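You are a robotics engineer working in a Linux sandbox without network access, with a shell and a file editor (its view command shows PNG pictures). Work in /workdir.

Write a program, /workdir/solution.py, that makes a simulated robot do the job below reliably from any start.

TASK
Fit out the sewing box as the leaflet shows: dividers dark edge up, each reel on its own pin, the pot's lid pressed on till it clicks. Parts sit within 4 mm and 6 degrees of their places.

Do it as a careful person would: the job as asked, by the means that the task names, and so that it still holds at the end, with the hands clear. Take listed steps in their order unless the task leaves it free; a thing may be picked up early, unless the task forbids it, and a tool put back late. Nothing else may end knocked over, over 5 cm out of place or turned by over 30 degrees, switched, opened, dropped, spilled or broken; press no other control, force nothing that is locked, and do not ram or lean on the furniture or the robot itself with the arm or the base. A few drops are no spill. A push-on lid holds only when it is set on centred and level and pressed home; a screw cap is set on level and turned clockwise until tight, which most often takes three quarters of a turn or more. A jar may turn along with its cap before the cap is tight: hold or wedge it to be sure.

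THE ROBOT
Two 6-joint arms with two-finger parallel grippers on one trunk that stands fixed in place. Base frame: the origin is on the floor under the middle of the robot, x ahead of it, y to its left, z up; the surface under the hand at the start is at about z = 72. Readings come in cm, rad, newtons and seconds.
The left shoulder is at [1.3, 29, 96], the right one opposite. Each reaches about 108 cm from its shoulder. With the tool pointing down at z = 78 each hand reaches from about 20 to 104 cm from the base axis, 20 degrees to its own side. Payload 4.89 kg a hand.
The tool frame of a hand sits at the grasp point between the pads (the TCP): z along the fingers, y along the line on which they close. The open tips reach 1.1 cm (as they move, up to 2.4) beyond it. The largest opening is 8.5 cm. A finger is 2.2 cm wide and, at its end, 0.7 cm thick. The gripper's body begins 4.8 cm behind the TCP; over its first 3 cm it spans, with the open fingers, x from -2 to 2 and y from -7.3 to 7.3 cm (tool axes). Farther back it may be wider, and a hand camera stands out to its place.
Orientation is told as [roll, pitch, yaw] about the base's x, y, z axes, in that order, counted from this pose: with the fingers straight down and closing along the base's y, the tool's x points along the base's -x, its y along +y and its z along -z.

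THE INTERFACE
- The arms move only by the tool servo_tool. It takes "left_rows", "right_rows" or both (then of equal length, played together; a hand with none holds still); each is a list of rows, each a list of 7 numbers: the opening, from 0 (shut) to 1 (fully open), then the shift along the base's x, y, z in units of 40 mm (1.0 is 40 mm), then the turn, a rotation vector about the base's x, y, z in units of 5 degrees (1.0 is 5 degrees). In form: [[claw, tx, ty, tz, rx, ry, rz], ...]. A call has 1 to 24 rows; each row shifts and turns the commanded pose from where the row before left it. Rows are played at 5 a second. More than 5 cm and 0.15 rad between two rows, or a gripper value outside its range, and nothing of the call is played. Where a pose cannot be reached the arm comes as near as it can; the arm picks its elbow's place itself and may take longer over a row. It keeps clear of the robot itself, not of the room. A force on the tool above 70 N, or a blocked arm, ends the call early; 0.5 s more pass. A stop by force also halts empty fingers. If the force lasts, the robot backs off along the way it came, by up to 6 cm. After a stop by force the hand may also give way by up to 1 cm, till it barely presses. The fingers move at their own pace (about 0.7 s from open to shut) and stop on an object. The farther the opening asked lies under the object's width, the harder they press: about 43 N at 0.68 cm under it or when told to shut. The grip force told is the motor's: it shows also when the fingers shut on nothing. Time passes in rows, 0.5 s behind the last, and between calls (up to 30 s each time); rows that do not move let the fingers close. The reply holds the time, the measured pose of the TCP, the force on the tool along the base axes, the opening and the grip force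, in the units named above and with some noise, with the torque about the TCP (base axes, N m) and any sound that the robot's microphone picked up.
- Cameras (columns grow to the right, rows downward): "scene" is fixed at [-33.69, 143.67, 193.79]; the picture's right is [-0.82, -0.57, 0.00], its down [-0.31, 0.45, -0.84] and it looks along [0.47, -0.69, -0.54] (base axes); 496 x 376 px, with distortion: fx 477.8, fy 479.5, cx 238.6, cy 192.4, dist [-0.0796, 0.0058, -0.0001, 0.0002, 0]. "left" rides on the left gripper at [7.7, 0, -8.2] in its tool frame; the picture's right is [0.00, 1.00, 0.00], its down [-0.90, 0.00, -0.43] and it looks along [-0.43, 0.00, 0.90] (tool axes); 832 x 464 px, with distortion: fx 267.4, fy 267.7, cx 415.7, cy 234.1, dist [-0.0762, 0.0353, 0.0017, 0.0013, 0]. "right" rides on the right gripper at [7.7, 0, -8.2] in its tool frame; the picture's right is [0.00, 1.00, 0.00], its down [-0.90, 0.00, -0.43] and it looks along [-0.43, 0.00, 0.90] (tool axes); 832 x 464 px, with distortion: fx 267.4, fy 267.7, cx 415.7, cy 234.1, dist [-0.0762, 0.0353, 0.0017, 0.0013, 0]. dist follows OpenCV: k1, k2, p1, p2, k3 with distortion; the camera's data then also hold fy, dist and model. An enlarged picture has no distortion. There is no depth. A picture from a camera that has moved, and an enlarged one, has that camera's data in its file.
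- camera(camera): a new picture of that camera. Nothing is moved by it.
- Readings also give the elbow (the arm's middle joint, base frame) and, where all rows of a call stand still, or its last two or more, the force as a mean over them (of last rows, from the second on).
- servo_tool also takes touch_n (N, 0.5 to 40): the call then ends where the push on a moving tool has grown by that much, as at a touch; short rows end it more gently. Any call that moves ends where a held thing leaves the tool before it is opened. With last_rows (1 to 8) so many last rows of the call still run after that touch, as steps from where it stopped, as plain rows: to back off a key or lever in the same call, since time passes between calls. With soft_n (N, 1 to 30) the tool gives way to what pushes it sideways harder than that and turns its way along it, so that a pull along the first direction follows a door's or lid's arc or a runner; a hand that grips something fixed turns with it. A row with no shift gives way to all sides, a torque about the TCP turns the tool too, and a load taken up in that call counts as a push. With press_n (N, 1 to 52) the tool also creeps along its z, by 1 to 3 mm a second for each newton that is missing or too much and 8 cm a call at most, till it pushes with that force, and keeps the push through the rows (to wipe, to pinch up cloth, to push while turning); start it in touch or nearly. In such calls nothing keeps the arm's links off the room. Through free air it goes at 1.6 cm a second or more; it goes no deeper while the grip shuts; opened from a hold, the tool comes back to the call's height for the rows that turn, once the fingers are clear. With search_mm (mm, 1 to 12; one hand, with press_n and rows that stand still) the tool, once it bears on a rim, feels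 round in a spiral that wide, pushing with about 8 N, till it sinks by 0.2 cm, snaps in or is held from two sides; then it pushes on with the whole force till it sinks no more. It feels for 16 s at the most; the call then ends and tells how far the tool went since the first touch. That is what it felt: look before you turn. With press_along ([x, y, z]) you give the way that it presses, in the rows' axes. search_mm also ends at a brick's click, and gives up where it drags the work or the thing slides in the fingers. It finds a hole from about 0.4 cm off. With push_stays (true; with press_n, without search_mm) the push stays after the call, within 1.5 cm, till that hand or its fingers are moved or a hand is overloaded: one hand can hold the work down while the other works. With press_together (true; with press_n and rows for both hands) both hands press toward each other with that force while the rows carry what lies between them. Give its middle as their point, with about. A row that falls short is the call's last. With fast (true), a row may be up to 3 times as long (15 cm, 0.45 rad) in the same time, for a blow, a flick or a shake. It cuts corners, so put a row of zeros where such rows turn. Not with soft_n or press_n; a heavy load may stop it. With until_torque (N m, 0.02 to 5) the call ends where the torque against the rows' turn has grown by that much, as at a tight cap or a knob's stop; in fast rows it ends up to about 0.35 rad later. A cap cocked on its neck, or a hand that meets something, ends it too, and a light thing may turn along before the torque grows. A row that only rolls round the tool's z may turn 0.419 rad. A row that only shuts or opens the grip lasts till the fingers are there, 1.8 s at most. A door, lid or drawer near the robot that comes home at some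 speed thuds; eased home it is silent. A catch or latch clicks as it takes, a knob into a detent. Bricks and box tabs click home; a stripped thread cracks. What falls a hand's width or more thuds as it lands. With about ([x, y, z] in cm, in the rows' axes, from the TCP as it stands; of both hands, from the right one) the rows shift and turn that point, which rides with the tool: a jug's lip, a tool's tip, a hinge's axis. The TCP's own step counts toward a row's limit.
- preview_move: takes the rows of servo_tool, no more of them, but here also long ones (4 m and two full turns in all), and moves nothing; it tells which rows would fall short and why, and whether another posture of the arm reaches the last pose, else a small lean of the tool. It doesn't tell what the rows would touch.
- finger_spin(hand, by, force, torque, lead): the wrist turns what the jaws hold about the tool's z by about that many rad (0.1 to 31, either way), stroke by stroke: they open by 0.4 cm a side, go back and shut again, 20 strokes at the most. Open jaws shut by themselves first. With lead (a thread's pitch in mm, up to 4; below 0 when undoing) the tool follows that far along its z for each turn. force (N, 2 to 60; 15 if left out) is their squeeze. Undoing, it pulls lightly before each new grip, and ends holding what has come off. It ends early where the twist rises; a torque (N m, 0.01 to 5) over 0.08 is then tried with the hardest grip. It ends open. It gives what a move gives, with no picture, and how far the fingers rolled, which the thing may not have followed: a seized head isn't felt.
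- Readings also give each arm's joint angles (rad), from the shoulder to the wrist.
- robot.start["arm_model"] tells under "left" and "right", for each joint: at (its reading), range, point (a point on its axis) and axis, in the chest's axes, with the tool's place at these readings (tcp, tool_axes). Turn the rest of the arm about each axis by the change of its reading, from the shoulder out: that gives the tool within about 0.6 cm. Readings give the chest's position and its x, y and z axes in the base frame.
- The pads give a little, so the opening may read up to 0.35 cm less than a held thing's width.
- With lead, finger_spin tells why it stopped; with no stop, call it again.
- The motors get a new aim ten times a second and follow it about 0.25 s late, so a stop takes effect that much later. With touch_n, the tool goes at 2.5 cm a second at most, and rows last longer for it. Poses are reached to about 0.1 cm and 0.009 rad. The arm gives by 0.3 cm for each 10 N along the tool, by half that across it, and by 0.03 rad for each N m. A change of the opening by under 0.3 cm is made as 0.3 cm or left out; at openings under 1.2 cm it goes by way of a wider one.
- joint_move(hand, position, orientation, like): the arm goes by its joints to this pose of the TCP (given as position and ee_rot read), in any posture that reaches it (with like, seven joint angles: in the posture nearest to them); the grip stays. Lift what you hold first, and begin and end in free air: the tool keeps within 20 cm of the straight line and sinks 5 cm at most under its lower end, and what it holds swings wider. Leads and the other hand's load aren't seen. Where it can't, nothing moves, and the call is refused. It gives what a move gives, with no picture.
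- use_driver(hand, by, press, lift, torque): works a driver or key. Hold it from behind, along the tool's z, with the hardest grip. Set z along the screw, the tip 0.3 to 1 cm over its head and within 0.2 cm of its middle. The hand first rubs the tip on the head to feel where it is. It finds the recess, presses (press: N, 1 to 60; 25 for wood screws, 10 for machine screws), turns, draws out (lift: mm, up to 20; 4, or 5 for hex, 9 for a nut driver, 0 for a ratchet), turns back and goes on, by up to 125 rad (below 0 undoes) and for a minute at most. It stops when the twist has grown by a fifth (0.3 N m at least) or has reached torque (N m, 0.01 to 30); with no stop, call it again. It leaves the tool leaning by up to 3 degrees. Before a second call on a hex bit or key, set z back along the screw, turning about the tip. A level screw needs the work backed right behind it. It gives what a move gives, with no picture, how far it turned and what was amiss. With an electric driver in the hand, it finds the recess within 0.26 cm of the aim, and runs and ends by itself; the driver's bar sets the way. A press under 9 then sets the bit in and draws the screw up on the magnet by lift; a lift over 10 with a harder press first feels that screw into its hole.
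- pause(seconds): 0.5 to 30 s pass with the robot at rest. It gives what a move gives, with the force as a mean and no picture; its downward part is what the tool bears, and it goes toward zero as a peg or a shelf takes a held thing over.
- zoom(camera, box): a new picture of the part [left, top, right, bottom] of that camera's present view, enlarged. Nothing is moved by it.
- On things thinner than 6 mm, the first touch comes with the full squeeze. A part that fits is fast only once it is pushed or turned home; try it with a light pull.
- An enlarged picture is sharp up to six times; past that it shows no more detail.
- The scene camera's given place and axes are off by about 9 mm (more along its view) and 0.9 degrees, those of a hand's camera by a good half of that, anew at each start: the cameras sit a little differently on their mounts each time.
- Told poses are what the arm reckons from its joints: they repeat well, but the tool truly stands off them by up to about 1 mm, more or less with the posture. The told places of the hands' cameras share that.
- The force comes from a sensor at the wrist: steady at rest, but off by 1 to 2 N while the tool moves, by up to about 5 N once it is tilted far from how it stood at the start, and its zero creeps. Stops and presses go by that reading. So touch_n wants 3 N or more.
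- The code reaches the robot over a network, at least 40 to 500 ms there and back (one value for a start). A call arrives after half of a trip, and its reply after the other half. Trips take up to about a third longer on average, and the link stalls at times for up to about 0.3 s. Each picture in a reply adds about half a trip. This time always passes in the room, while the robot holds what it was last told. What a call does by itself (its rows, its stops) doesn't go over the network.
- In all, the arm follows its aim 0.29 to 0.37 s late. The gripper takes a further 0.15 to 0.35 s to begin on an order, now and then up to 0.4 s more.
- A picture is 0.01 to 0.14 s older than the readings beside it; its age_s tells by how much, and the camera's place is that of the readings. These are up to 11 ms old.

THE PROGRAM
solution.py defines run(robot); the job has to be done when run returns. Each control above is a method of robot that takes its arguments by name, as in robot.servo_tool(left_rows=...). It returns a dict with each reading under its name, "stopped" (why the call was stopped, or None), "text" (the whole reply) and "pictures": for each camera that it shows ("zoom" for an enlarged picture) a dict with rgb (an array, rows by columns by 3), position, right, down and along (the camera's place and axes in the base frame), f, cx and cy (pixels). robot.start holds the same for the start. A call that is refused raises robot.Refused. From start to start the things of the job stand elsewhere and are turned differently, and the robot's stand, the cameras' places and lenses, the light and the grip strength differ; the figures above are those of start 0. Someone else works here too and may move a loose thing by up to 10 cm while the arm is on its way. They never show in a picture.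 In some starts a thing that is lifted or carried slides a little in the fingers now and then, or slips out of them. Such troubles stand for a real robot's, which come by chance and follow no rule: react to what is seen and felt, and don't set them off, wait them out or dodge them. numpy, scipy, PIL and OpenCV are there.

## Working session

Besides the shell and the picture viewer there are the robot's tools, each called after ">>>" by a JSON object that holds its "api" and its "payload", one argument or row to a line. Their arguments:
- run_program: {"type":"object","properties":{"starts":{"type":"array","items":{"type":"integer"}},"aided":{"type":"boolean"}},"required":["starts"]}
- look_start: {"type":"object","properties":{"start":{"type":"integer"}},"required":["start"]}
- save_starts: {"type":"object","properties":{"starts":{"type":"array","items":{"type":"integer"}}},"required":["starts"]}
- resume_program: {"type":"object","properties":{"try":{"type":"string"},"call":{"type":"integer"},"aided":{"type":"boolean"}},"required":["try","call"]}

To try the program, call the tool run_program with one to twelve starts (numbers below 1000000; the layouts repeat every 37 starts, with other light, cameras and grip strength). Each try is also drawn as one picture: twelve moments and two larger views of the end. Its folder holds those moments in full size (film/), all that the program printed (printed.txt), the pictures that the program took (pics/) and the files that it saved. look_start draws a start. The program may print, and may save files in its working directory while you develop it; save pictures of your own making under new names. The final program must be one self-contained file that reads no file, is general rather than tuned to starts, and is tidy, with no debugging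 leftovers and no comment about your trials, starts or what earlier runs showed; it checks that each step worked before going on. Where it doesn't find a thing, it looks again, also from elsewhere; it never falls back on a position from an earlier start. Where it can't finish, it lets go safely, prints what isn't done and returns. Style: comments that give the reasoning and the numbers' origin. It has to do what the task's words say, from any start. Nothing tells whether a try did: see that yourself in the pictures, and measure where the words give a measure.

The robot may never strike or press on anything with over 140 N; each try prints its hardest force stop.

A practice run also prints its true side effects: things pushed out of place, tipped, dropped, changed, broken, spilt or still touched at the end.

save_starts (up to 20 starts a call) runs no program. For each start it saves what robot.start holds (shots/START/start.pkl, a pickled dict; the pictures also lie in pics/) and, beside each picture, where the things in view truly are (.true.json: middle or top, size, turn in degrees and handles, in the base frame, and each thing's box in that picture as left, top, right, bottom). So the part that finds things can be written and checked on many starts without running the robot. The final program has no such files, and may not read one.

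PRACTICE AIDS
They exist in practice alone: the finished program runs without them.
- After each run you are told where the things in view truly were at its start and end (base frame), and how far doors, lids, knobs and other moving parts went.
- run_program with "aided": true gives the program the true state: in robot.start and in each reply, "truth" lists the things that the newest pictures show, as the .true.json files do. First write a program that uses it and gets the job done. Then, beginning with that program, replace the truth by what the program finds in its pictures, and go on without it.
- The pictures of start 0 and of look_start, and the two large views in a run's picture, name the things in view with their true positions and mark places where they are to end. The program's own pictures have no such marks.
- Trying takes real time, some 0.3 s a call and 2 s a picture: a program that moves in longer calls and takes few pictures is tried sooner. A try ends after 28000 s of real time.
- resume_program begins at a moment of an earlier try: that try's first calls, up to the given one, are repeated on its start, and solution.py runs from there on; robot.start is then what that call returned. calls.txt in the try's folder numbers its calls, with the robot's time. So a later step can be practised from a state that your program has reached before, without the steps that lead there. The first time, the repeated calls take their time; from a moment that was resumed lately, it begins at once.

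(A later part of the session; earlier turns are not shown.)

```bash
cd /workdir; cat > lay.py <<'E'
import json,pickle
for s in range(37):
    T={}
    for c in ('scene','left','right'):
        for t in json.load(open(f'shots/{s}/pics/000_{c}.true.json'))['things']:
            T[(t['name'],tuple(t['centre']))]=t
    d=pickle.load(open(f'shots/{s}/start.pkl','rb'))
    print('==',s,d['left_position'],d['right_position'],d['chest position'],d['left_ee_rot'])
    for k,t in sorted(T.items()):
        if s<4 or any(w in k[0] for w in ('sewing','tray')): print('   ',t['name'],t['centre'],t['size'],t['yaw'],t['tilt'],t['foot_top_z'])
    if s>=4: print('   ',len(T),[(k[0][:1],t['centre'][:2],t['size'],t['yaw'],t['tilt']) for k,t in sorted(T.items()) if 'divid' in k[0]])
E
python3 lay.py
python3 -c "
from PIL import Image
for k in range(2):
    W=Image.new('RGB',(1664,464*4))
    for i in range(4):
        s=1+k*4+i
        W.paste(Image.open(f'shots/{s}/pics/000_left.png').rotate(180),(0,464*i))
        W.paste(Image.open(f'shots/{s}/pics/000_right.png').rotate(180),(832,464*i))
    W.save(f'pics/m{k}.png')
"
```

```text
== 0 [55.14, 9.98, 101.94] [55.49, -36.76, 100.77] [0.01, -0.0, 96.01] [0.0, 0.0, 0.0]
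    blue cotton reel [69.5, -34.5, 74.7] [2.9, 2.9, 4.4] -90.0 0 [72.5, 76.9]
    brass thimble [62.4, -46.3, 73.6] [1.8, 1.8, 2.2] -90.0 0 [72.5, 74.7]
    button pot [62.6, -39.5, 74.6] [4.3, 4.3, 4.2] -90.0 0 [72.5, 76.7]
    button pot lid [69.3, -43.7, 73.1] [4.9, 4.9, 1.1] -90.0 0 [72.5, 73.6]
    green cotton reel [76.0, -28.7, 74.7] [2.9, 2.9, 4.4] -90.0 0 [72.5, 76.9]
    long divider [66.8, 16.5, 73.9] [21.1, 0.5, 2.8] -90.0 0 [72.5, 75.3]
    long divider [75.6, 16.5, 73.9] [21.1, 0.5, 2.8] -90.0 0 [72.5, 75.3]
    notions tray [69.0, -37.5, 72.8] [25.0, 22.0, 1.6] -90.0 0 [72.0, 73.6]
    orange cotton reel [69.5, -28.7, 74.7] [2.9, 2.9, 4.4] -90.0 0 [72.5, 76.9]
    pincushion block [62.6, -30.5, 75.3] [6.2, 4.6, 5.6] -90.0 0 [72.5, 78.1]
    purple cotton reel [76.0, -34.5, 74.7] [2.9, 2.9, 4.4] -90.0 0 [72.5, 76.9]
    red cotton reel [76.0, -40.5, 74.7] [2.9, 2.9, 4.4] -90.0 0 [72.5, 76.9]
    sewing box [68.0, -9.8, 74.7] [22.6, 17.8, 5.4] -87.0 0 [72.0, 77.4]
    short divider [62.4, 16.5, 73.9] [16.3, 0.5, 2.8] -90.0 0 [72.5, 75.3]
    short divider [71.2, 16.5, 73.9] [16.3, 0.5, 2.8] -90.0 0 [72.5, 75.3]
    yellow cotton reel [76.0, -46.3, 74.7] [2.9, 2.9, 4.4] -90.0 0 [72.5, 76.9]
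== 1 [55.03, 10.63, 101.34] [67.49, -40.57, 99.12] [0.01, -0.01, 95.99] [0.0, 0.0, 0.0]
    blue cotton reel [74.5, -34.5, 74.7] [2.9, 2.9, 4.4] -90.0 0 [72.5, 76.9]
    brass thimble [67.4, -46.3, 73.6] [1.8, 1.8, 2.2] -90.0 0 [72.5, 74.7]
    button pot [67.6, -39.5, 74.6] [4.3, 4.3, 4.2] -90.0 0 [72.5, 76.7]
    button pot lid [74.3, -43.7, 73.1] [4.9, 4.9, 1.1] -90.0 0 [72.5, 73.6]
    green cotton reel [81.0, -28.7, 74.7] [2.9, 2.9, 4.4] -90.0 0 [72.5, 76.9]
    long divider [72.4, 16.3, 73.9] [21.1, 0.5, 2.8] -88.0 0 [72.5, 75.3]
    long divider [81.2, 16.6, 73.9] [21.1, 0.5, 2.8] -88.0 0 [72.5, 75.3]
    notions tray [74.0, -37.5, 72.8] [25.0, 22.0, 1.6] -90.0 0 [72.0, 73.6]
    orange cotton reel [74.5, -28.7, 74.7] [2.9, 2.9, 4.4] -90.0 0 [72.5, 76.9]
    pincushion block [67.6, -30.5, 75.3] [6.2, 4.6, 5.6] -90.0 0 [72.5, 78.1]
    purple cotton reel [81.0, -34.5, 74.7] [2.9, 2.9, 4.4] -90.0 0 [72.5, 76.9]
    red cotton reel [81.0, -40.5, 74.7] [2.9, 2.9, 4.4] -90.0 0 [72.5, 76.9]
    sewing box [72.0, -10.5, 74.7] [22.6, 17.8, 5.4] -90.0 0 [72.0, 77.4]
    short divider [68.0, 16.1, 73.9] [16.3, 0.5, 2.8] -88.0 0 [72.5, 75.3]
    short divider [76.8, 16.4, 73.9] [16.3, 0.5, 2.8] -88.0 0 [72.5, 75.3]
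    yellow cotton reel [81.0, -46.3, 74.7] [2.9, 2.9, 4.4] -90.0 0 [72.5, 76.9]
== 2 [30.98, 78.19, 103.61] [55.9, 3.24, 103.2] [-0.02, 0.01, 96.01] [0.0, 0.0, 0.0]
    blue cotton reel [62.9, 35.4, 74.7] [2.9, 2.9, 4.4] -45.0 0 [72.5, 76.9]
    brass thimble [66.3, 22.0, 73.6] [1.8, 1.8, 2.2] -45.0 0 [72.5, 74.7]
    button pot [61.6, 26.9, 74.6] [4.3, 4.3, 4.2] -45.0 0 [72.5, 76.7]
    button pot lid [69.3, 28.7, 73.1] [4.9, 4.9, 1.1] -45.0 0 [72.5, 73.6]
    divider tray [26.5, 71.1, 72.8] [25.0, 20.0, 1.6] -45.0 0 [72.0, 73.6]
    green cotton reel [63.4, 44.1, 74.7] [2.9, 2.9, 4.4] -45.0 0 [72.5, 76.9]
    long divider [25.0, 69.5, 73.9] [21.1, 0.5, 2.8] -45.0 0 [72.5, 75.3]
    long divider [31.2, 75.7, 73.9] [21.1, 0.5, 2.8] -45.0 0 [72.5, 75.3]
    orange cotton reel [58.8, 39.5, 74.7] [2.9, 2.9, 4.4] -45.0 0 [72.5, 76.9]
    pincushion block [55.2, 33.3, 75.3] [6.2, 4.6, 5.6] -45.0 0 [72.5, 78.1]
    purple cotton reel [67.5, 40.0, 74.7] [2.9, 2.9, 4.4] -45.0 0 [72.5, 76.9]
    red cotton reel [71.8, 35.7, 74.7] [2.9, 2.9, 4.4] -45.0 0 [72.5, 76.9]
    sewing box [43.7, 51.9, 74.7] [22.6, 17.8, 5.4] -45.0 0 [72.0, 77.4]
    short divider [21.8, 66.4, 73.9] [16.3, 0.5, 2.8] -45.0 0 [72.5, 75.3]
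    short divider [28.1, 72.6, 73.9] [16.3, 0.5, 2.8] -45.0 0 [72.5, 75.3]
    yellow cotton reel [75.9, 31.6, 74.7] [2.9, 2.9, 4.4] -45.0 0 [72.5, 76.9]
== 3 [55.88, -4.25, 98.37] [20.7, -92.44, 98.02] [0.01, 0.0, 96.01] [0.0, 0.0, 0.0]
    blue cotton reel [38.9, -66.5, 74.7] [2.9, 2.9, 4.4] -135.0 0 [72.5, 76.9]
    brass thimble [25.5, -69.8, 73.6] [1.8, 1.8, 2.2] -135.0 0 [72.5, 74.7]
    button pot [30.5, -65.1, 74.6] [4.3, 4.3, 4.2] -135.0 0 [72.5, 76.7]
    button pot lid [32.2, -72.8, 73.1] [4.9, 4.9, 1.1] -135.0 0 [72.5, 73.6]
    green cotton reel [47.6, -67.0, 74.7] [2.9, 2.9, 4.4] -135.0 0 [72.5, 76.9]
    long divider [74.5, -27.9, 73.9] [21.1, 0.5, 2.8] -136.0 0 [72.5, 75.3]
    long divider [80.5, -34.3, 73.9] [21.1, 0.5, 2.8] -136.0 0 [72.5, 75.3]
    notions tray [36.4, -68.2, 72.8] [25.0, 22.0, 1.6] -135.0 0 [72.0, 73.6]
    orange cotton reel [43.0, -62.4, 74.7] [2.9, 2.9, 4.4] -135.0 0 [72.5, 76.9]
    pincushion block [36.8, -58.8, 75.3] [6.2, 4.6, 5.6] -135.0 0 [72.5, 78.1]
    purple cotton reel [43.5, -71.1, 74.7] [2.9, 2.9, 4.4] -135.0 0 [72.5, 76.9]
    red cotton reel [39.2, -75.3, 74.7] [2.9, 2.9, 4.4] -135.0 0 [72.5, 76.9]
    sewing box [55.0, -48.1, 74.7] [22.6, 17.8, 5.4] -134.0 0 [72.0, 77.4]
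    short divider [71.4, -24.7, 73.9] [16.3, 0.5, 2.8] -136.0 0 [72.5, 75.3]
    short divider [77.5, -31.1, 73.9] [16.3, 0.5, 2.8] -136.0 0 [72.5, 75.3]
    yellow cotton reel [35.1, -79.4, 74.7] [2.9, 2.9, 4.4] -135.0 0 [72.5, 76.9]
== 4 [47.18, -4.77, 98.03] [35.88, -48.76, 98.3] [0.02, -0.01, 95.97] [-0.002, 0.0, 0.0]
    notions tray [32.9, -64.7, 72.8] [25.0, 22.0, 1.6] -135.0 0 [72.0, 73.6]
    sewing box [50.6, -44.2, 74.7] [22.6, 17.8, 5.4] -135.0 0 [72.0, 77.4]
    16 [('l', [69.4, -26.2], [21.1, 0.5, 2.8], -136.0, 0), ('l', [75.5, -32.5], [21.1, 0.5, 2.8], -136.0, 0), ('s', [66.3, -23.0], [16.3, 0.5, 2.8], -136.0, 0), ('s', [72.4, -29.3], [16.3, 0.5, 2.8], -136.0, 0)]
== 5 [59.49, 21.27, 100.53] [54.46, -23.8, 99.59] [0.01, 0.0, 96.0] [0.0, 0.0, 0.0]
    divider tray [74.0, 26.5, 72.8] [25.0, 20.0, 1.6] -90.0 0 [72.0, 73.6]
    sewing box [72.4, 0.3, 74.7] [22.6, 17.8, 5.4] -92.0 0 [72.0, 77.4]
    16 [('d', [74.0, 26.5], [25.0, 20.0, 1.6], -90.0, 0), ('l', [71.8, 26.5], [21.1, 0.5, 2.8], -90.0, 0), ('l', [80.6, 26.5], [21.1, 0.5, 2.8], -90.0, 0), ('s', [67.4, 26.5], [16.3, 0.5, 2.8], -90.0, 0), ('s', [76.2, 26.5], [16.3, 0.5, 2.8], -90.0, 0)]
== 6 [54.72, 58.38, 106.52] [47.03, 5.97, 104.47] [0.01, 0.01, 96.0] [0.0, -0.002, 0.0]
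    sewing box [41.3, 56.0, 74.7] [22.6, 17.8, 5.4] -49.0 0 [72.0, 77.4]
    sewing box leaflet [62.2, 74.5, 85.3] [42.0, 19.3, 26.5] -39.0 0 [72.0, 98.5]
    16 [('l', [21.4, 73.0], [21.1, 0.5, 2.8], -45.0, 0), ('l', [27.6, 79.3], [21.1, 0.5, 2.8], -45.0, 0), ('s', [18.3, 69.9], [16.3, 0.5, 2.8], -45.0, 0), ('s', [24.5, 76.2], [16.3, 0.5, 2.8], -45.0, 0)]
== 7 [29.13, 76.64, 106.05] [47.1, 5.63, 98.26] [-0.0, 0.01, 96.01] [0.0, 0.001, 0.002]
    divider tray [26.5, 71.1, 72.8] [25.0, 20.0, 1.6] -45.0 0 [72.0, 73.6]
    sewing box [44.2, 50.6, 74.7] [22.6, 17.8, 5.4] -45.0 0 [72.0, 77.4]
    16 [('d', [26.5, 71.1], [25.0, 20.0, 1.6], -45.0, 0), ('l', [25.0, 69.5], [21.1, 0.5, 2.8], -45.0, 0), ('l', [31.2, 75.7], [21.1, 0.5, 2.8], -45.0, 0), ('s', [21.8, 66.4], [16.3, 0.5, 2.8], -45.0, 0), ('s', [28.1, 72.6], [16.3, 0.5, 2.8], -45.0, 0)]
== 8 [70.7, 29.64, 99.62] [48.9, -27.46, 107.25] [0.0, 0.0, 96.0] [0.0, -0.002, 0.0]
    divider tray [84.0, 26.5, 72.8] [25.0, 20.0, 1.6] -90.0 0 [72.0, 73.6]
    sewing box [82.0, -0.5, 74.7] [22.6, 17.8, 5.4] -90.0 0 [72.0, 77.4]
    16 [('d', [84.0, 26.5], [25.0, 20.0, 1.6], -90.0, 0), ('l', [81.8, 26.5], [21.1, 0.5, 2.8], -90.0, 0), ('l', [90.6, 26.5], [21.1, 0.5, 2.8], -90.0, 0), ('s', [77.4, 26.5], [16.3, 0.5, 2.8], -90.0, 0), ('s', [86.2, 26.5], [16.3, 0.5, 2.8], -90.0, 0)]
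== 9 [55.1, 10.27, 103.28] [60.58, -47.91, 102.27] [-0.01, 0.01, 96.0] [0.0, 0.0, 0.001]
    notions tray [69.0, -37.5, 72.8] [25.0, 22.0, 1.6] -90.0 0 [72.0, 73.6]
    sewing box [67.6, -9.5, 74.7] [22.6, 17.8, 5.4] -90.0 0 [72.0, 77.4]
    16 [('l', [66.8, 16.5], [21.1, 0.5, 2.8], -90.0, 0), ('l', [75.6, 16.5], [21.1, 0.5, 2.8], -90.0, 0), ('s', [62.4, 16.5], [16.3, 0.5, 2.8], -90.0, 0), ('s', [71.2, 16.5], [16.3, 0.5, 2.8], -90.0, 0)]
== 10 [62.06, 14.0, 104.08] [54.87, -34.27, 97.01] [-0.01, -0.01, 95.98] [-0.002, 0.0, 0.002]
    notions tray [79.0, -27.5, 72.8] [25.0, 22.0, 1.6] -90.0 0 [72.0, 73.6]
    sewing box [77.0, -0.5, 74.7] [22.6, 17.8, 5.4] -90.0 0 [72.0, 77.4]
    16 [('l', [76.8, 26.5], [21.1, 0.5, 2.8], -90.0, 0), ('l', [85.6, 26.5], [21.1, 0.5, 2.8], -90.0, 0), ('s', [72.4, 26.5], [16.3, 0.5, 2.8], -90.0, 0), ('s', [81.2, 26.5], [16.3, 0.5, 2.8], -90.0, 0)]
== 11 [54.3, 13.81, 101.47] [67.7, -39.72, 101.79] [0.01, -0.02, 96.01] [0.0, 0.0, 0.0]
    notions tray [69.0, -27.5, 72.8] [25.0, 22.0, 1.6] -90.0 0 [72.0, 73.6]
    sewing box [67.5, 0.9, 74.7] [22.6, 17.8, 5.4] -89.0 0 [72.0, 77.4]
    16 [('l', [66.8, 26.5], [21.1, 0.5, 2.8], -90.0, 0), ('l', [75.6, 26.5], [21.1, 0.5, 2.8], -90.0, 0), ('s', [62.4, 26.5], [16.3, 0.5, 2.8], -90.0, 0), ('s', [71.2, 26.5], [16.3, 0.5, 2.8], -90.0, 0)]
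== 12 [63.62, 17.93, 97.13] [63.84, -31.87, 102.36] [-0.0, -0.01, 95.99] [0.002, 0.004, -0.002]
    divider tray [79.0, 26.5, 72.8] [25.0, 20.0, 1.6] -90.0 0 [72.0, 73.6]
    sewing box [76.2, 0.9, 74.7] [22.6, 17.8, 5.4] -89.0 0 [72.0, 77.4]
    16 [('d', [79.0, 26.5], [25.0, 20.0, 1.6], -90.0, 0), ('l', [76.8, 26.5], [21.1, 0.5, 2.8], -90.0, 0), ('l', [85.6, 26.5], [21.1, 0.5, 2.8], -90.0, 0), ('s', [72.4, 26.5], [16.3, 0.5, 2.8], -90.0, 0), ('s', [81.2, 26.5], [16.3, 0.5, 2.8], -90.0, 0)]
== 13 [34.68, 50.28, 100.96] [56.01, 1.59, 101.72] [-0.0, 0.0, 96.01] [0.002, -0.002, -0.002]
    divider tray [26.7, 71.6, 72.8] [25.0, 20.0, 1.6] -46.0 0 [72.0, 73.6]
    sewing box [44.9, 51.9, 74.7] [22.6, 17.8, 5.4] -44.0 0 [72.0, 77.4]
    16 [('d', [26.7, 71.6], [25.0, 20.0, 1.6], -46.0, 0), ('l', [25.1, 70.1], [21.1, 0.5, 2.8], -46.0, 0), ('l', [31.4, 76.2], [21.1, 0.5, 2.8], -46.0, 0), ('s', [22.0, 67.0], [16.3, 0.5, 2.8], -46.0, 0), ('s', [28.3, 73.2], [16.3, 0.5, 2.8], -46.0, 0)]
== 14 [60.08, 21.56, 98.22] [67.45, -29.99, 106.41] [-0.0, 0.01, 96.03] [0.0, 0.0, 0.0]
    divider tray [74.0, 26.5, 72.8] [25.0, 20.0, 1.6] -90.0 0 [72.0, 73.6]
    sewing box [72.6, 0.6, 74.7] [22.6, 17.8, 5.4] -93.0 0 [72.0, 77.4]
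    16 [('d', [74.0, 26.5], [25.0, 20.0, 1.6], -90.0, 0), ('l', [71.8, 26.5], [21.1, 0.5, 2.8], -90.0, 0), ('l', [80.6, 26.5], [21.1, 0.5, 2.8], -90.0, 0), ('s', [67.4, 26.5], [16.3, 0.5, 2.8], -90.0, 0), ('s', [76.2, 26.5], [16.3, 0.5, 2.8], -90.0, 0)]
== 15 [30.74, 77.92, 98.32] [55.93, 3.66, 106.36] [0.0, -0.01, 95.99] [0.0, 0.0, 0.0]
    divider tray [26.5, 71.1, 72.8] [25.0, 20.0, 1.6] -45.0 0 [72.0, 73.6]
    sewing box [44.5, 51.8, 74.7] [22.6, 17.8, 5.4] -44.0 0 [72.0, 77.4]
    16 [('d', [26.5, 71.1], [25.0, 20.0, 1.6], -45.0, 0), ('l', [25.0, 69.5], [21.1, 0.5, 2.8], -45.0, 0), ('l', [31.2, 75.7], [21.1, 0.5, 2.8], -45.0, 0), ('s', [21.8, 66.4], [16.3, 0.5, 2.8], -45.0, 0), ('s', [28.1, 72.6], [16.3, 0.5, 2.8], -45.0, 0)]
== 16 [59.87, 7.57, 98.63] [54.07, -38.85, 106.32] [0.0, 0.02, 96.01] [0.0, 0.0, 0.002]
    divider tray [69.0, 16.5, 72.8] [25.0, 20.0, 1.6] -90.0 0 [72.0, 73.6]
    sewing box [67.0, -10.5, 74.7] [22.6, 17.8, 5.4] -90.0 0 [72.0, 77.4]
    16 [('d', [69.0, 16.5], [25.0, 20.0, 1.6], -90.0, 0), ('l', [66.8, 16.5], [21.1, 0.5, 2.8], -90.0, 0), ('l', [75.6, 16.5], [21.1, 0.5, 2.8], -90.0, 0), ('s', [62.4, 16.5], [16.3, 0.5, 2.8], -90.0, 0), ('s', [71.2, 16.5], [16.3, 0.5, 2.8], -90.0, 0)]
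== 17 [59.92, 15.76, 98.88] [69.11, -38.62, 98.92] [-0.03, -0.01, 95.99] [0.0, 0.0, 0.0]
    notions tray [79.0, -32.5, 72.8] [25.0, 22.0, 1.6] -90.0 0 [72.0, 73.6]
    sewing box [77.0, -5.5, 74.7] [22.6, 17.8, 5.4] -90.0 0 [72.0, 77.4]
    16 [('l', [76.8, 21.5], [21.1, 0.5, 2.8], -90.0, 0), ('l', [85.6, 21.5], [21.1, 0.5, 2.8], -90.0, 0), ('s', [72.4, 21.5], [16.3, 0.5, 2.8], -90.0, 0), ('s', [81.2, 21.5], [16.3, 0.5, 2.8], -90.0, 0)]
== 18 [56.03, -1.07, 104.43] [20.64, -92.69, 102.04] [0.01, 0.0, 96.02] [0.0, 0.0, 0.0]
    notions tray [32.9, -64.7, 72.8] [25.0, 22.0, 1.6] -135.0 0 [72.0, 73.6]
    sewing box [50.6, -44.2, 74.7] [22.6, 17.8, 5.4] -135.0 0 [72.0, 77.4]
    16 [('l', [69.5, -25.0], [21.1, 0.5, 2.8], -135.0, 0), ('l', [75.7, -31.2], [21.1, 0.5, 2.8], -135.0, 0), ('s', [66.4, -21.8], [16.3, 0.5, 2.8], -135.0, 0), ('s', [72.6, -28.1], [16.3, 0.5, 2.8], -135.0, 0)]
== 19 [54.85, 11.7, 106.96] [59.75, -32.59, 100.92] [0.0, 0.01, 96.0] [0.0, 0.0, 0.0]
    notions tray [74.0, -32.5, 72.8] [25.0, 22.0, 1.6] -90.0 0 [72.0, 73.6]
    sewing box [72.0, -5.5, 74.7] [22.6, 17.8, 5.4] -90.0 0 [72.0, 77.4]
    16 [('l', [72.5, 22.0], [21.1, 0.5, 2.8], -91.0, 0), ('l', [81.3, 21.8], [21.1, 0.5, 2.8], -91.0, 0), ('s', [68.1, 22.1], [16.3, 0.5, 2.8], -91.0, 0), ('s', [76.9, 21.9], [16.3, 0.5, 2.8], -91.0, 0)]
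== 20 [55.17, 9.81, 99.42] [45.03, -39.04, 98.53] [0.01, 0.01, 95.98] [-0.001, 0.0, 0.002]
    divider tray [74.0, 16.5, 72.8] [25.0, 20.0, 1.6] -90.0 0 [72.0, 73.6]
    sewing box [72.6, -10.4, 74.7] [22.6, 17.8, 5.4] -92.0 0 [72.0, 77.4]
    16 [('d', [74.0, 16.5], [25.0, 20.0, 1.6], -90.0, 0), ('l', [71.8, 16.5], [21.1, 0.5, 2.8], -90.0, 0), ('l', [80.6, 16.5], [21.1, 0.5, 2.8], -90.0, 0), ('s', [67.4, 16.5], [16.3, 0.5, 2.8], -90.0, 0), ('s', [76.2, 16.5], [16.3, 0.5, 2.8], -90.0, 0)]
== 21 [56.0, -2.01, 100.81] [38.56, -45.75, 104.01] [0.0, 0.01, 96.0] [0.0, 0.0, 0.0]
    notions tray [36.4, -68.2, 72.8] [25.0, 22.0, 1.6] -135.0 0 [72.0, 73.6]
    sewing box [55.3, -47.8, 74.7] [22.6, 17.8, 5.4] -137.0 0 [72.0, 77.4]
    16 [('l', [73.0, -28.5], [21.1, 0.5, 2.8], -135.0, 0), ('l', [79.3, -34.7], [21.1, 0.5, 2.8], -135.0, 0), ('s', [69.9, -25.4], [16.3, 0.5, 2.8], -135.0, 0), ('s', [76.2, -31.6], [16.3, 0.5, 2.8], -135.0, 0)]
== 22 [58.81, 8.76, 106.15] [66.33, -40.23, 103.81] [0.0, -0.01, 96.01] [0.0, 0.0, 0.0]
    notions tray [79.0, -37.5, 72.8] [25.0, 22.0, 1.6] -90.0 0 [72.0, 73.6]
    sewing box [77.0, -10.5, 74.7] [22.6, 17.8, 5.4] -90.0 0 [72.0, 77.4]
    16 [('l', [76.8, 16.5], [21.1, 0.5, 2.8], -90.0, 0), ('l', [85.6, 16.5], [21.1, 0.5, 2.8], -90.0, 0), ('s', [72.4, 16.5], [16.3, 0.5, 2.8], -90.0, 0), ('s', [81.2, 16.5], [16.3, 0.5, 2.8], -90.0, 0)]
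== 23 [53.42, 16.96, 96.6] [62.27, -49.74, 97.34] [0.02, 0.0, 96.01] [0.0, 0.0, 0.002]
    divider tray [69.0, 21.5, 72.8] [25.0, 20.0, 1.6] -90.0 0 [72.0, 73.6]
    sewing box [67.0, -5.5, 74.7] [22.6, 17.8, 5.4] -90.0 0 [72.0, 77.4]
    16 [('d', [69.0, 21.5], [25.0, 20.0, 1.6], -90.0, 0), ('l', [66.8, 21.5], [21.1, 0.5, 2.8], -90.0, 0), ('l', [75.6, 21.5], [21.1, 0.5, 2.8], -90.0, 0), ('s', [62.4, 21.5], [16.3, 0.5, 2.8], -90.0, 0), ('s', [71.2, 21.5], [16.3, 0.5, 2.8], -90.0, 0)]
== 24 [53.17, 17.64, 105.56] [60.49, -42.11, 100.26] [-0.0, -0.0, 96.0] [0.0, 0.0, 0.0]
    notions tray [84.0, -32.5, 72.8] [25.0, 22.0, 1.6] -90.0 0 [72.0, 73.6]
    sewing box [82.0, -5.5, 74.7] [22.6, 17.8, 5.4] -90.0 0 [72.0, 77.4]
    16 [('l', [81.8, 21.5], [21.1, 0.5, 2.8], -90.0, 0), ('l', [90.6, 21.5], [21.1, 0.5, 2.8], -90.0, 0), ('s', [77.4, 21.5], [16.3, 0.5, 2.8], -90.0, 0), ('s', [86.2, 21.5], [16.3, 0.5, 2.8], -90.0, 0)]
== 25 [63.14, 12.39, 97.5] [58.24, -37.3, 104.88] [0.01, 0.01, 96.02] [-0.002, 0.002, 0.0]
    divider tray [79.0, 16.5, 72.8] [25.0, 20.0, 1.6] -90.0 0 [72.0, 73.6]
    sewing box [77.0, -10.5, 74.7] [22.6, 17.8, 5.4] -90.0 0 [72.0, 77.4]
    16 [('d', [79.0, 16.5], [25.0, 20.0, 1.6], -90.0, 0), ('l', [76.8, 16.5], [21.1, 0.5, 2.8], -90.0, 0), ('l', [85.6, 16.5], [21.1, 0.5, 2.8], -90.0, 0), ('s', [72.4, 16.5], [16.3, 0.5, 2.8], -90.0, 0), ('s', [81.2, 16.5], [16.3, 0.5, 2.8], -90.0, 0)]
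== 26 [54.9, 11.24, 103.32] [60.3, -38.05, 107.0] [-0.01, -0.01, 95.99] [0.0, 0.0, 0.002]
    divider tray [74.0, 16.5, 72.8] [25.0, 20.0, 1.6] -90.0 0 [72.0, 73.6]
    sewing box [73.9, -9.5, 74.7] [22.6, 17.8, 5.4] -89.0 0 [72.0, 77.4]
    16 [('d', [74.0, 16.5], [25.0, 20.0, 1.6], -90.0, 0), ('l', [71.8, 16.5], [21.1, 0.5, 2.8], -90.0, 0), ('l', [80.6, 16.5], [21.1, 0.5, 2.8], -90.0, 0), ('s', [67.4, 16.5], [16.3, 0.5, 2.8], -90.0, 0), ('s', [76.2, 16.5], [16.3, 0.5, 2.8], -90.0, 0)]
== 27 [55.67, 6.27, 103.42] [60.14, -45.34, 98.38] [0.0, -0.02, 96.01] [-0.002, 0.0, 0.002]
    notions tray [79.0, -37.5, 72.8] [25.0, 22.0, 1.6] -90.0 0 [72.0, 73.6]
    sewing box [77.4, -9.1, 74.7] [22.6, 17.8, 5.4] -92.0 0 [72.0, 77.4]
    16 [('l', [76.8, 16.5], [21.1, 0.5, 2.8], -90.0, 0), ('l', [85.6, 16.5], [21.1, 0.5, 2.8], -90.0, 0), ('s', [72.4, 16.5], [16.3, 0.5, 2.8], -90.0, 0), ('s', [81.2, 16.5], [16.3, 0.5, 2.8], -90.0, 0)]
== 28 [54.36, 13.52, 97.74] [60.1, -47.85, 97.76] [-0.01, -0.01, 96.0] [0.0, 0.0, 0.0]
    notions tray [79.0, -37.5, 72.8] [25.0, 22.0, 1.6] -90.0 0 [72.0, 73.6]
    sewing box [77.1, -9.8, 74.7] [22.6, 17.8, 5.4] -88.0 0 [72.0, 77.4]
    16 [('l', [76.8, 16.5], [21.1, 0.5, 2.8], -90.0, 0), ('l', [85.6, 16.5], [21.1, 0.5, 2.8], -90.0, 0), ('s', [72.4, 16.5], [16.3, 0.5, 2.8], -90.0, 0), ('s', [81.2, 16.5], [16.3, 0.5, 2.8], -90.0, 0)]
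== 29 [61.87, 14.72, 100.51] [55.46, -29.69, 101.79] [-0.01, -0.02, 95.98] [0.0, -0.001, 0.0]
    divider tray [84.5, 28.1, 72.8] [25.0, 20.0, 1.6] -91.0 0 [72.0, 73.6]
    sewing box [82.0, -0.5, 74.7] [22.6, 17.8, 5.4] -90.0 0 [72.0, 77.4]
    16 [('d', [84.5, 28.1], [25.0, 20.0, 1.6], -91.0, 0), ('l', [82.3, 28.1], [21.1, 0.5, 2.8], -91.0, 0), ('l', [91.1, 28.0], [21.1, 0.5, 2.8], -91.0, 0), ('s', [77.9, 28.2], [16.3, 0.5, 2.8], -91.0, 0), ('s', [86.7, 28.0], [16.3, 0.5, 2.8], -91.0, 0)]
== 30 [54.49, 13.24, 107.23] [55.34, -49.67, 100.42] [0.01, 0.0, 95.99] [0.0, 0.002, 0.0]
    notions tray [69.0, -37.5, 72.8] [25.0, 22.0, 1.6] -90.0 0 [72.0, 73.6]
    sewing box [67.4, -9.9, 74.7] [22.6, 17.8, 5.4] -88.0 0 [72.0, 77.4]
    16 [('l', [66.8, 16.5], [21.1, 0.5, 2.8], -90.0, 0), ('l', [75.6, 16.5], [21.1, 0.5, 2.8], -90.0, 0), ('s', [62.4, 16.5], [16.3, 0.5, 2.8], -90.0, 0), ('s', [71.2, 16.5], [16.3, 0.5, 2.8], -90.0, 0)]
== 31 [54.36, 13.71, 104.35] [63.74, -34.6, 99.89] [-0.01, -0.01, 95.99] [0.0, 0.0, 0.002]
    notions tray [74.0, -27.5, 72.8] [25.0, 22.0, 1.6] -90.0 0 [72.0, 73.6]
    sewing box [72.0, -0.5, 74.7] [22.6, 17.8, 5.4] -90.0 0 [72.0, 77.4]
    16 [('l', [71.8, 26.5], [21.1, 0.5, 2.8], -90.0, 0), ('l', [80.6, 26.5], [21.1, 0.5, 2.8], -90.0, 0), ('s', [67.4, 26.5], [16.3, 0.5, 2.8], -90.0, 0), ('s', [76.2, 26.5], [16.3, 0.5, 2.8], -90.0, 0)]
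== 32 [61.1, 14.08, 98.21] [51.38, -34.83, 107.25] [0.01, -0.01, 95.99] [0.0, 0.0, 0.0]
    divider tray [74.6, 28.1, 72.8] [25.0, 20.0, 1.6] -89.0 0 [72.0, 73.6]
    sewing box [72.0, 0.5, 74.7] [22.6, 17.8, 5.4] -91.0 0 [72.0, 77.4]
    16 [('d', [74.6, 28.1], [25.0, 20.0, 1.6], -89.0, 0), ('l', [72.4, 28.0], [21.1, 0.5, 2.8], -89.0, 0), ('l', [81.2, 28.3], [21.1, 0.5, 2.8], -89.0, 0), ('s', [68.0, 27.9], [16.3, 0.5, 2.8], -89.0, 0), ('s', [76.8, 28.1], [16.3, 0.5, 2.8], -89.0, 0)]
== 33 [64.82, 14.12, 103.8] [66.03, -32.56, 100.93] [0.0, 0.0, 95.98] [0.0, 0.0, 0.002]
    notions tray [84.0, -27.5, 72.8] [25.0, 22.0, 1.6] -90.0 0 [72.0, 73.6]
    sewing box [83.2, 0.1, 74.7] [22.6, 17.8, 5.4] -88.0 0 [72.0, 77.4]
    16 [('l', [81.8, 26.5], [21.1, 0.5, 2.8], -90.0, 0), ('l', [90.6, 26.5], [21.1, 0.5, 2.8], -90.0, 0), ('s', [77.4, 26.5], [16.3, 0.5, 2.8], -90.0, 0), ('s', [86.2, 26.5], [16.3, 0.5, 2.8], -90.0, 0)]
== 34 [41.87, 56.3, 109.07] [63.72, -33.07, 107.22] [-0.0, 0.01, 95.99] [0.0, -0.002, 0.0]
    notions tray [84.0, -32.5, 72.8] [25.0, 22.0, 1.6] -90.0 0 [72.0, 73.6]
    sewing box [83.0, -4.6, 74.7] [22.6, 17.8, 5.4] -92.0 0 [72.0, 77.4]
    16 [('l', [81.8, 21.5], [21.1, 0.5, 2.8], -90.0, 0), ('l', [90.6, 21.5], [21.1, 0.5, 2.8], -90.0, 0), ('s', [77.4, 21.5], [16.3, 0.5, 2.8], -90.0, 0), ('s', [86.2, 21.5], [16.3, 0.5, 2.8], -90.0, 0)]
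== 35 [54.13, 14.6, 101.26] [71.05, -35.19, 103.37] [-0.0, 0.0, 96.0] [0.0, 0.0, 0.002]
    notions tray [79.0, -27.5, 72.8] [25.0, 22.0, 1.6] -90.0 0 [72.0, 73.6]
    sewing box [78.9, 0.3, 74.7] [22.6, 17.8, 5.4] -90.0 0 [72.0, 77.4]
    16 [('l', [76.8, 26.5], [21.1, 0.5, 2.8], -90.0, 0), ('l', [85.6, 26.5], [21.1, 0.5, 2.8], -90.0, 0), ('s', [72.4, 26.5], [16.3, 0.5, 2.8], -90.0, 0), ('s', [81.2, 26.5], [16.3, 0.5, 2.8], -90.0, 0)]
== 36 [30.63, 77.87, 99.03] [55.17, 9.98, 96.83] [-0.01, 0.0, 95.98] [-0.002, -0.001, 0.002]
    divider tray [23.0, 74.6, 72.8] [25.0, 20.0, 1.6] -45.0 0 [72.0, 73.6]
    sewing box [41.0, 54.6, 74.7] [22.6, 17.8, 5.4] -47.0 0 [72.0, 77.4]
    16 [('d', [23.0, 74.6], [25.0, 20.0, 1.6], -45.0, 0), ('l', [21.4, 73.0], [21.1, 0.5, 2.8], -45.0, 0), ('l', [27.6, 79.3], [21.1, 0.5, 2.8], -45.0, 0), ('s', [18.3, 69.9], [16.3, 0.5, 2.8], -45.0, 0), ('s', [24.5, 76.2], [16.3, 0.5, 2.8], -45.0, 0)]
```

View /workdir/pics/m0.png

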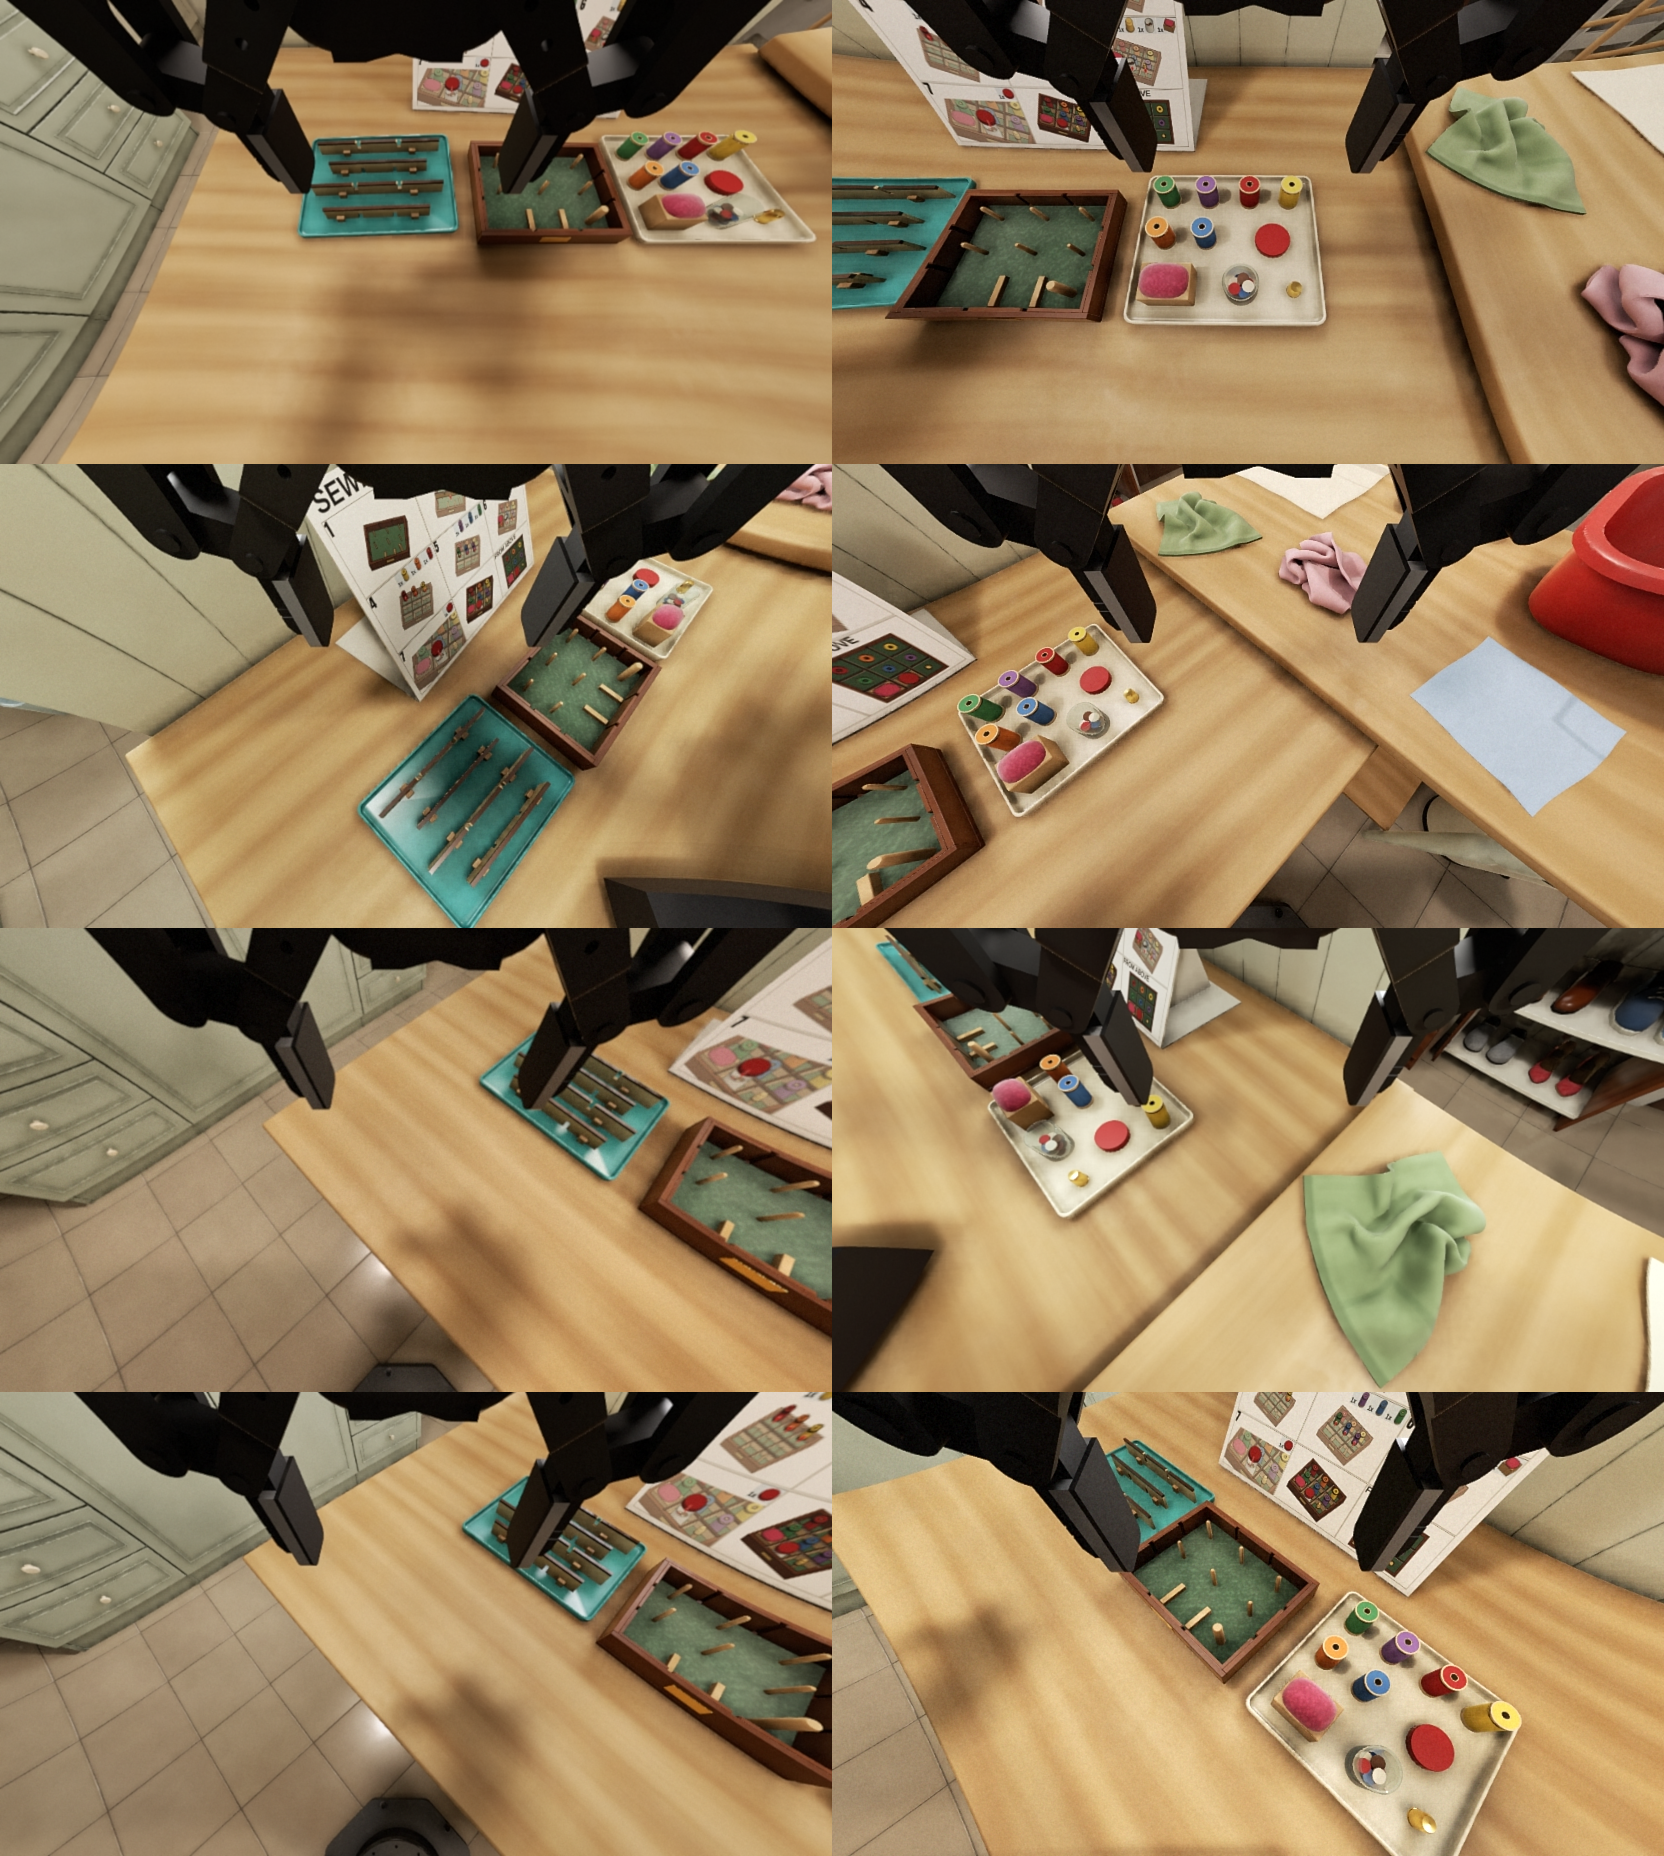

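```bash
cd /workdir; cat > base.py <<'E'
import numpy as np, cv2, pickle
from scipy.spatial.transform import Rotation as Rot
R0=np.diag([-1.,1,-1])
class Arm:
    def __init__(s,robot,name):
        s.r=robot;s.n=name;s.upd(robot.start);s.claw=s.last[name+'_opening']/8.52
        s.claw=min(1,max(0,s.claw))
    def upd(s,d):
        s.last=d;s.p=np.array(d[s.n+'_position'],float);s.R=Rot.from_euler('xyz',d[s.n+'_ee_rot'])
    def go(s,p=None,R=None,claw=None,step=3.0,**k):
        p=s.p if p is None else np.array(p,float);R=s.R if R is None else R
        if claw is not None:s.claw=claw
        dp=p-s.p;dr=(R*s.R.inv()).as_rotvec()
        n=int(max(1,np.ceil(np.linalg.norm(dp)/step),np.ceil(np.linalg.norm(dr)/0.12)))
        row=[s.claw,*(dp/n/4),*(np.degrees(dr)/n/5)]
        row=[float(x) for x in row]
        while n>0:
            m=min(n,24);n-=m
            d=s.r.servo_tool(**{s.n+'_rows':[row]*m},**k);s.upd(d)
            if d['stopped']:print('stopped',d['stopped']);break
        return d
def E(r,p,y):return Rot.from_euler('xyz',[r,p,y],degrees=True)
E
cat base.py > solution.py; cat >> solution.py <<'E'
def run(robot):
    L=Arm(robot,'left');R=Arm(robot,'right')
    print(robot.start['truth'])
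    d=R.go([76,-10,104],E(0,-50,0))
    print(d['text']);print(d.keys(), d['pictures'].keys())
    d=robot.camera(camera='right');print(d['text'],d['truth'])
    d=R.go([80,-10,112],E(0,-50,0))
    d=robot.camera(camera='right')
    for b in ([200,0,632,280],):
        d=robot.zoom(camera='right',box=b);print(d['text'],{k:v if k!='rgb' else v.shape for k,v in d['pictures']['zoom'].items()})
    R.go([74,-10,92],E(0,0,0));robot.camera(camera='right')
    R.go([76,-10,88],E(0,15,0));robot.camera(camera='right')
    R.go([75,-37,90],E(0,0,0));robot.camera(camera='right')
    L.go([75,16.5,88],E(0,0,0));robot.camera(camera='left')
    L.go([62,16.5,84],E(0,-35,0));robot.camera(camera='left')
E
```

```text
(no output)
```

>>> {"api": "run_program", "payload": {
  "starts": [0],
  "aided": true
}}

```text
start 0: the program ran to its end; ended at 16 s after 15 calls; force stops 0; side effects: none; picture: runs/003_start0/film.png
truly, at the start (base frame, cm): sewing box middle [68.0, -9.8, 74.7], turned -87.0 degrees; long divider middle [66.8, 16.5, 73.9], turned -90.0 degrees; short divider middle [62.4, 16.5, 73.9], turned -90.0 degrees; long divider middle [75.6, 16.5, 73.9], turned -90.0 degrees; short divider middle [71.2, 16.5, 73.9], turned -90.0 degrees; red cotton reel middle [76.0, -40.5, 74.7], turned -90.0 degrees; orange cotton reel middle [69.5, -28.7, 74.7], turned -90.0 degrees; yellow cotton reel middle [76.0, -46.3, 74.7], turned -90.0 degrees; green cotton reel middle [76.0, -28.7, 74.7], turned -90.0 degrees; blue cotton reel middle [69.5, -34.5, 74.7], turned -90.0 degrees; purple cotton reel middle [76.0, -34.5, 74.7], turned -90.0 degrees; pincushion block middle [62.6, -30.5, 75.3], turned -90.0 degrees; button pot middle [62.6, -39.5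, 74.6], turned -90.0 degrees; brass thimble middle [62.4, -46.3, 73.6], turned -90.0 degrees; button pot lid middle [69.3, -43.7, 73.1], turned -90.0 degrees; notions tray middle [69.0, -37.5, 72.8], turned -90.0 degrees
truly, at the end (base frame, cm): sewing box middle [68.0, -9.8, 74.7], turned -87.0 degrees; long divider middle [66.8, 16.5, 73.9], turned -90.0 degrees; short divider middle [62.4, 16.5, 73.9], turned -90.0 degrees; long divider middle [75.6, 16.5, 73.9], turned -90.0 degrees; short divider middle [71.2, 16.5, 73.9], turned -90.0 degrees; red cotton reel middle [76.0, -40.5, 74.7], turned -90.0 degrees; orange cotton reel middle [69.5, -28.7, 74.7], turned -90.0 degrees; yellow cotton reel middle [76.0, -46.3, 74.7], turned -90.0 degrees; green cotton reel middle [76.0, -28.7, 74.7], turned -90.0 degrees; blue cotton reel middle [69.5, -34.5, 74.7], turned -90.0 degrees; purple cotton reel middle [76.0, -34.5, 74.7], turned -90.0 degrees; pincushion block middle [62.6, -30.5, 75.3], turned -90.0 degrees; button pot middle [62.6, -39.5, 74.6], turned -90.0 degrees; brass thimble middle [62.4, -46.3, 73.6], turned -90.0 degrees; button pot lid middle [69.3, -43.7, 73.1], turned -90.0 degrees; divider tray middle [69.0, 16.5, 72.8], turned -90.0 degrees
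: 'sewing box', 'centre': [68.0, -9.8, 74.7], 'size': [22.6, 17.8, 5.4], 'yaw': -87.0, 'tilt': 0, 'foot_top_z': [72.0, 77.4]}, {'name': 'long divider', 'centre': [66.8, 16.5, 73.9], 'size': [21.1, 0.5, 2.8], 'yaw': -90.0, 'tilt': 0, 'foot_top_z': [72.5, 75.3]}, {'name': 'short divider', 'centre': [62.4, 16.5, 73.9], 'size': [16.3, 0.5, 2.8], 'yaw': -90.0, 'tilt': 0, 'foot_top_z': [72.5, 75.3]}, {'name': 'long divider', 'centre': [75.6, 16.5, 73.9], 'size': [21.1, 0.5, 2.8], 'yaw': -90.0, 'tilt': 0, 'foot_top_z': [72.5, 75.3]}, {'name': 'short divider', 'centre': [71.2, 16.5, 73.9], 'size': [16.3, 0.5, 2.8], 'yaw': -90.0, 'tilt': 0, 'foot_top_z': [72.5, 75.3]}, {'name': 'red cotton reel', 'centre': [76.0, -40.5, 74.7], 'size': [2.9, 2.9, 4.4], 'yaw': -90.0, 'tilt': 0, 'foot_top_z': [72.5, 76.9]}, {'name': 'orange cotton reel', 'centre': [69.5, -28.7, 74.7], 'size': [2.9, 2.9, 4.4], 'yaw': -90.0, 'tilt': 0, 'foot_top_z': [72.5, 76.9]}, {'name': 'yellow cotton reel', 'centre': [76.0, -46.3, 74.7], 'size': [2.9, 2.9, 4.4], 'yaw': -90.0, 'tilt': 0, 'foot_top_z': [72.5, 76.9]}, {'name': 'green cotton reel', 'centre': [76.0, -28.7, 74.7], 'size': [2.9, 2.9, 4.4], 'yaw': -90.0, 'tilt': 0, 'foot_top_z': [72.5, 76.9]}, {'name': 'blue cotton reel', 'centre': [69.5, -34.5, 74.7], 'size': [2.9, 2.9, 4.4], 'yaw': -90.0, 'tilt': 0, 'foot_top_z': [72.5, 76.9]}, {'name': 'purple cotton reel', 'centre': [76.0, -34.5, 74.7], 'size': [2.9, 2.9, 4.4], 'yaw': -90.0, 'tilt': 0, 'foot_top_z': [72.5, 76.9]}, {'name': 'pincushion block', 'centre': [62.6, -30.5, 75.3], 'size': [6.2, 4.6, 5.6], 'yaw': -90.0, 'tilt': 0, 'foot_top_z': [72.5, 78.1]}, {'name': 'button pot', 'centre': [62.6, -39.5, 74.6], 'size': [4.3, 4.3, 4.2], 'yaw': -90.0, 'tilt': 0, 'foot_top_z': [72.5, 76.7]}, {'name': 'brass thimble',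 'centre': [62.4, -46.3, 73.6], 'size': [1.8, 1.8, 2.2], 'yaw': -90.0, 'tilt': 0, 'foot_top_z': [72.5, 74.7]}, {'name': 'button pot lid', 'centre': [69.3, -43.7, 73.1], 'size': [4.9, 4.9, 1.1], 'yaw': -90.0, 'tilt': 0, 'foot_top_z': [72.5, 73.6]}, {'name': 'sewing box leaflet', 'centre': [98.6, -12.1, 85.3], 'size': [42.0, 19.3, 26.5], 'yaw': -90.0, 'tilt': 0, 'foot_top_z': [72.0, 98.5]}]
1.58 times; it has an f, cx and cy of its own {'position': array([ 68.76, -10.02, 111.23]), 'right': array([-0.0063,  1.    ,  0.0046]), 'down': array([ 0.2461, -0.0029,  0.9693]), 'along': array([ 0.9692,  0.0072, -0.2461]), 'f': 422.2, 'cx': 416.7, 'cy': 385.9, 'age_s': 0.109, 'rgb': (461, 832, 3)}
```

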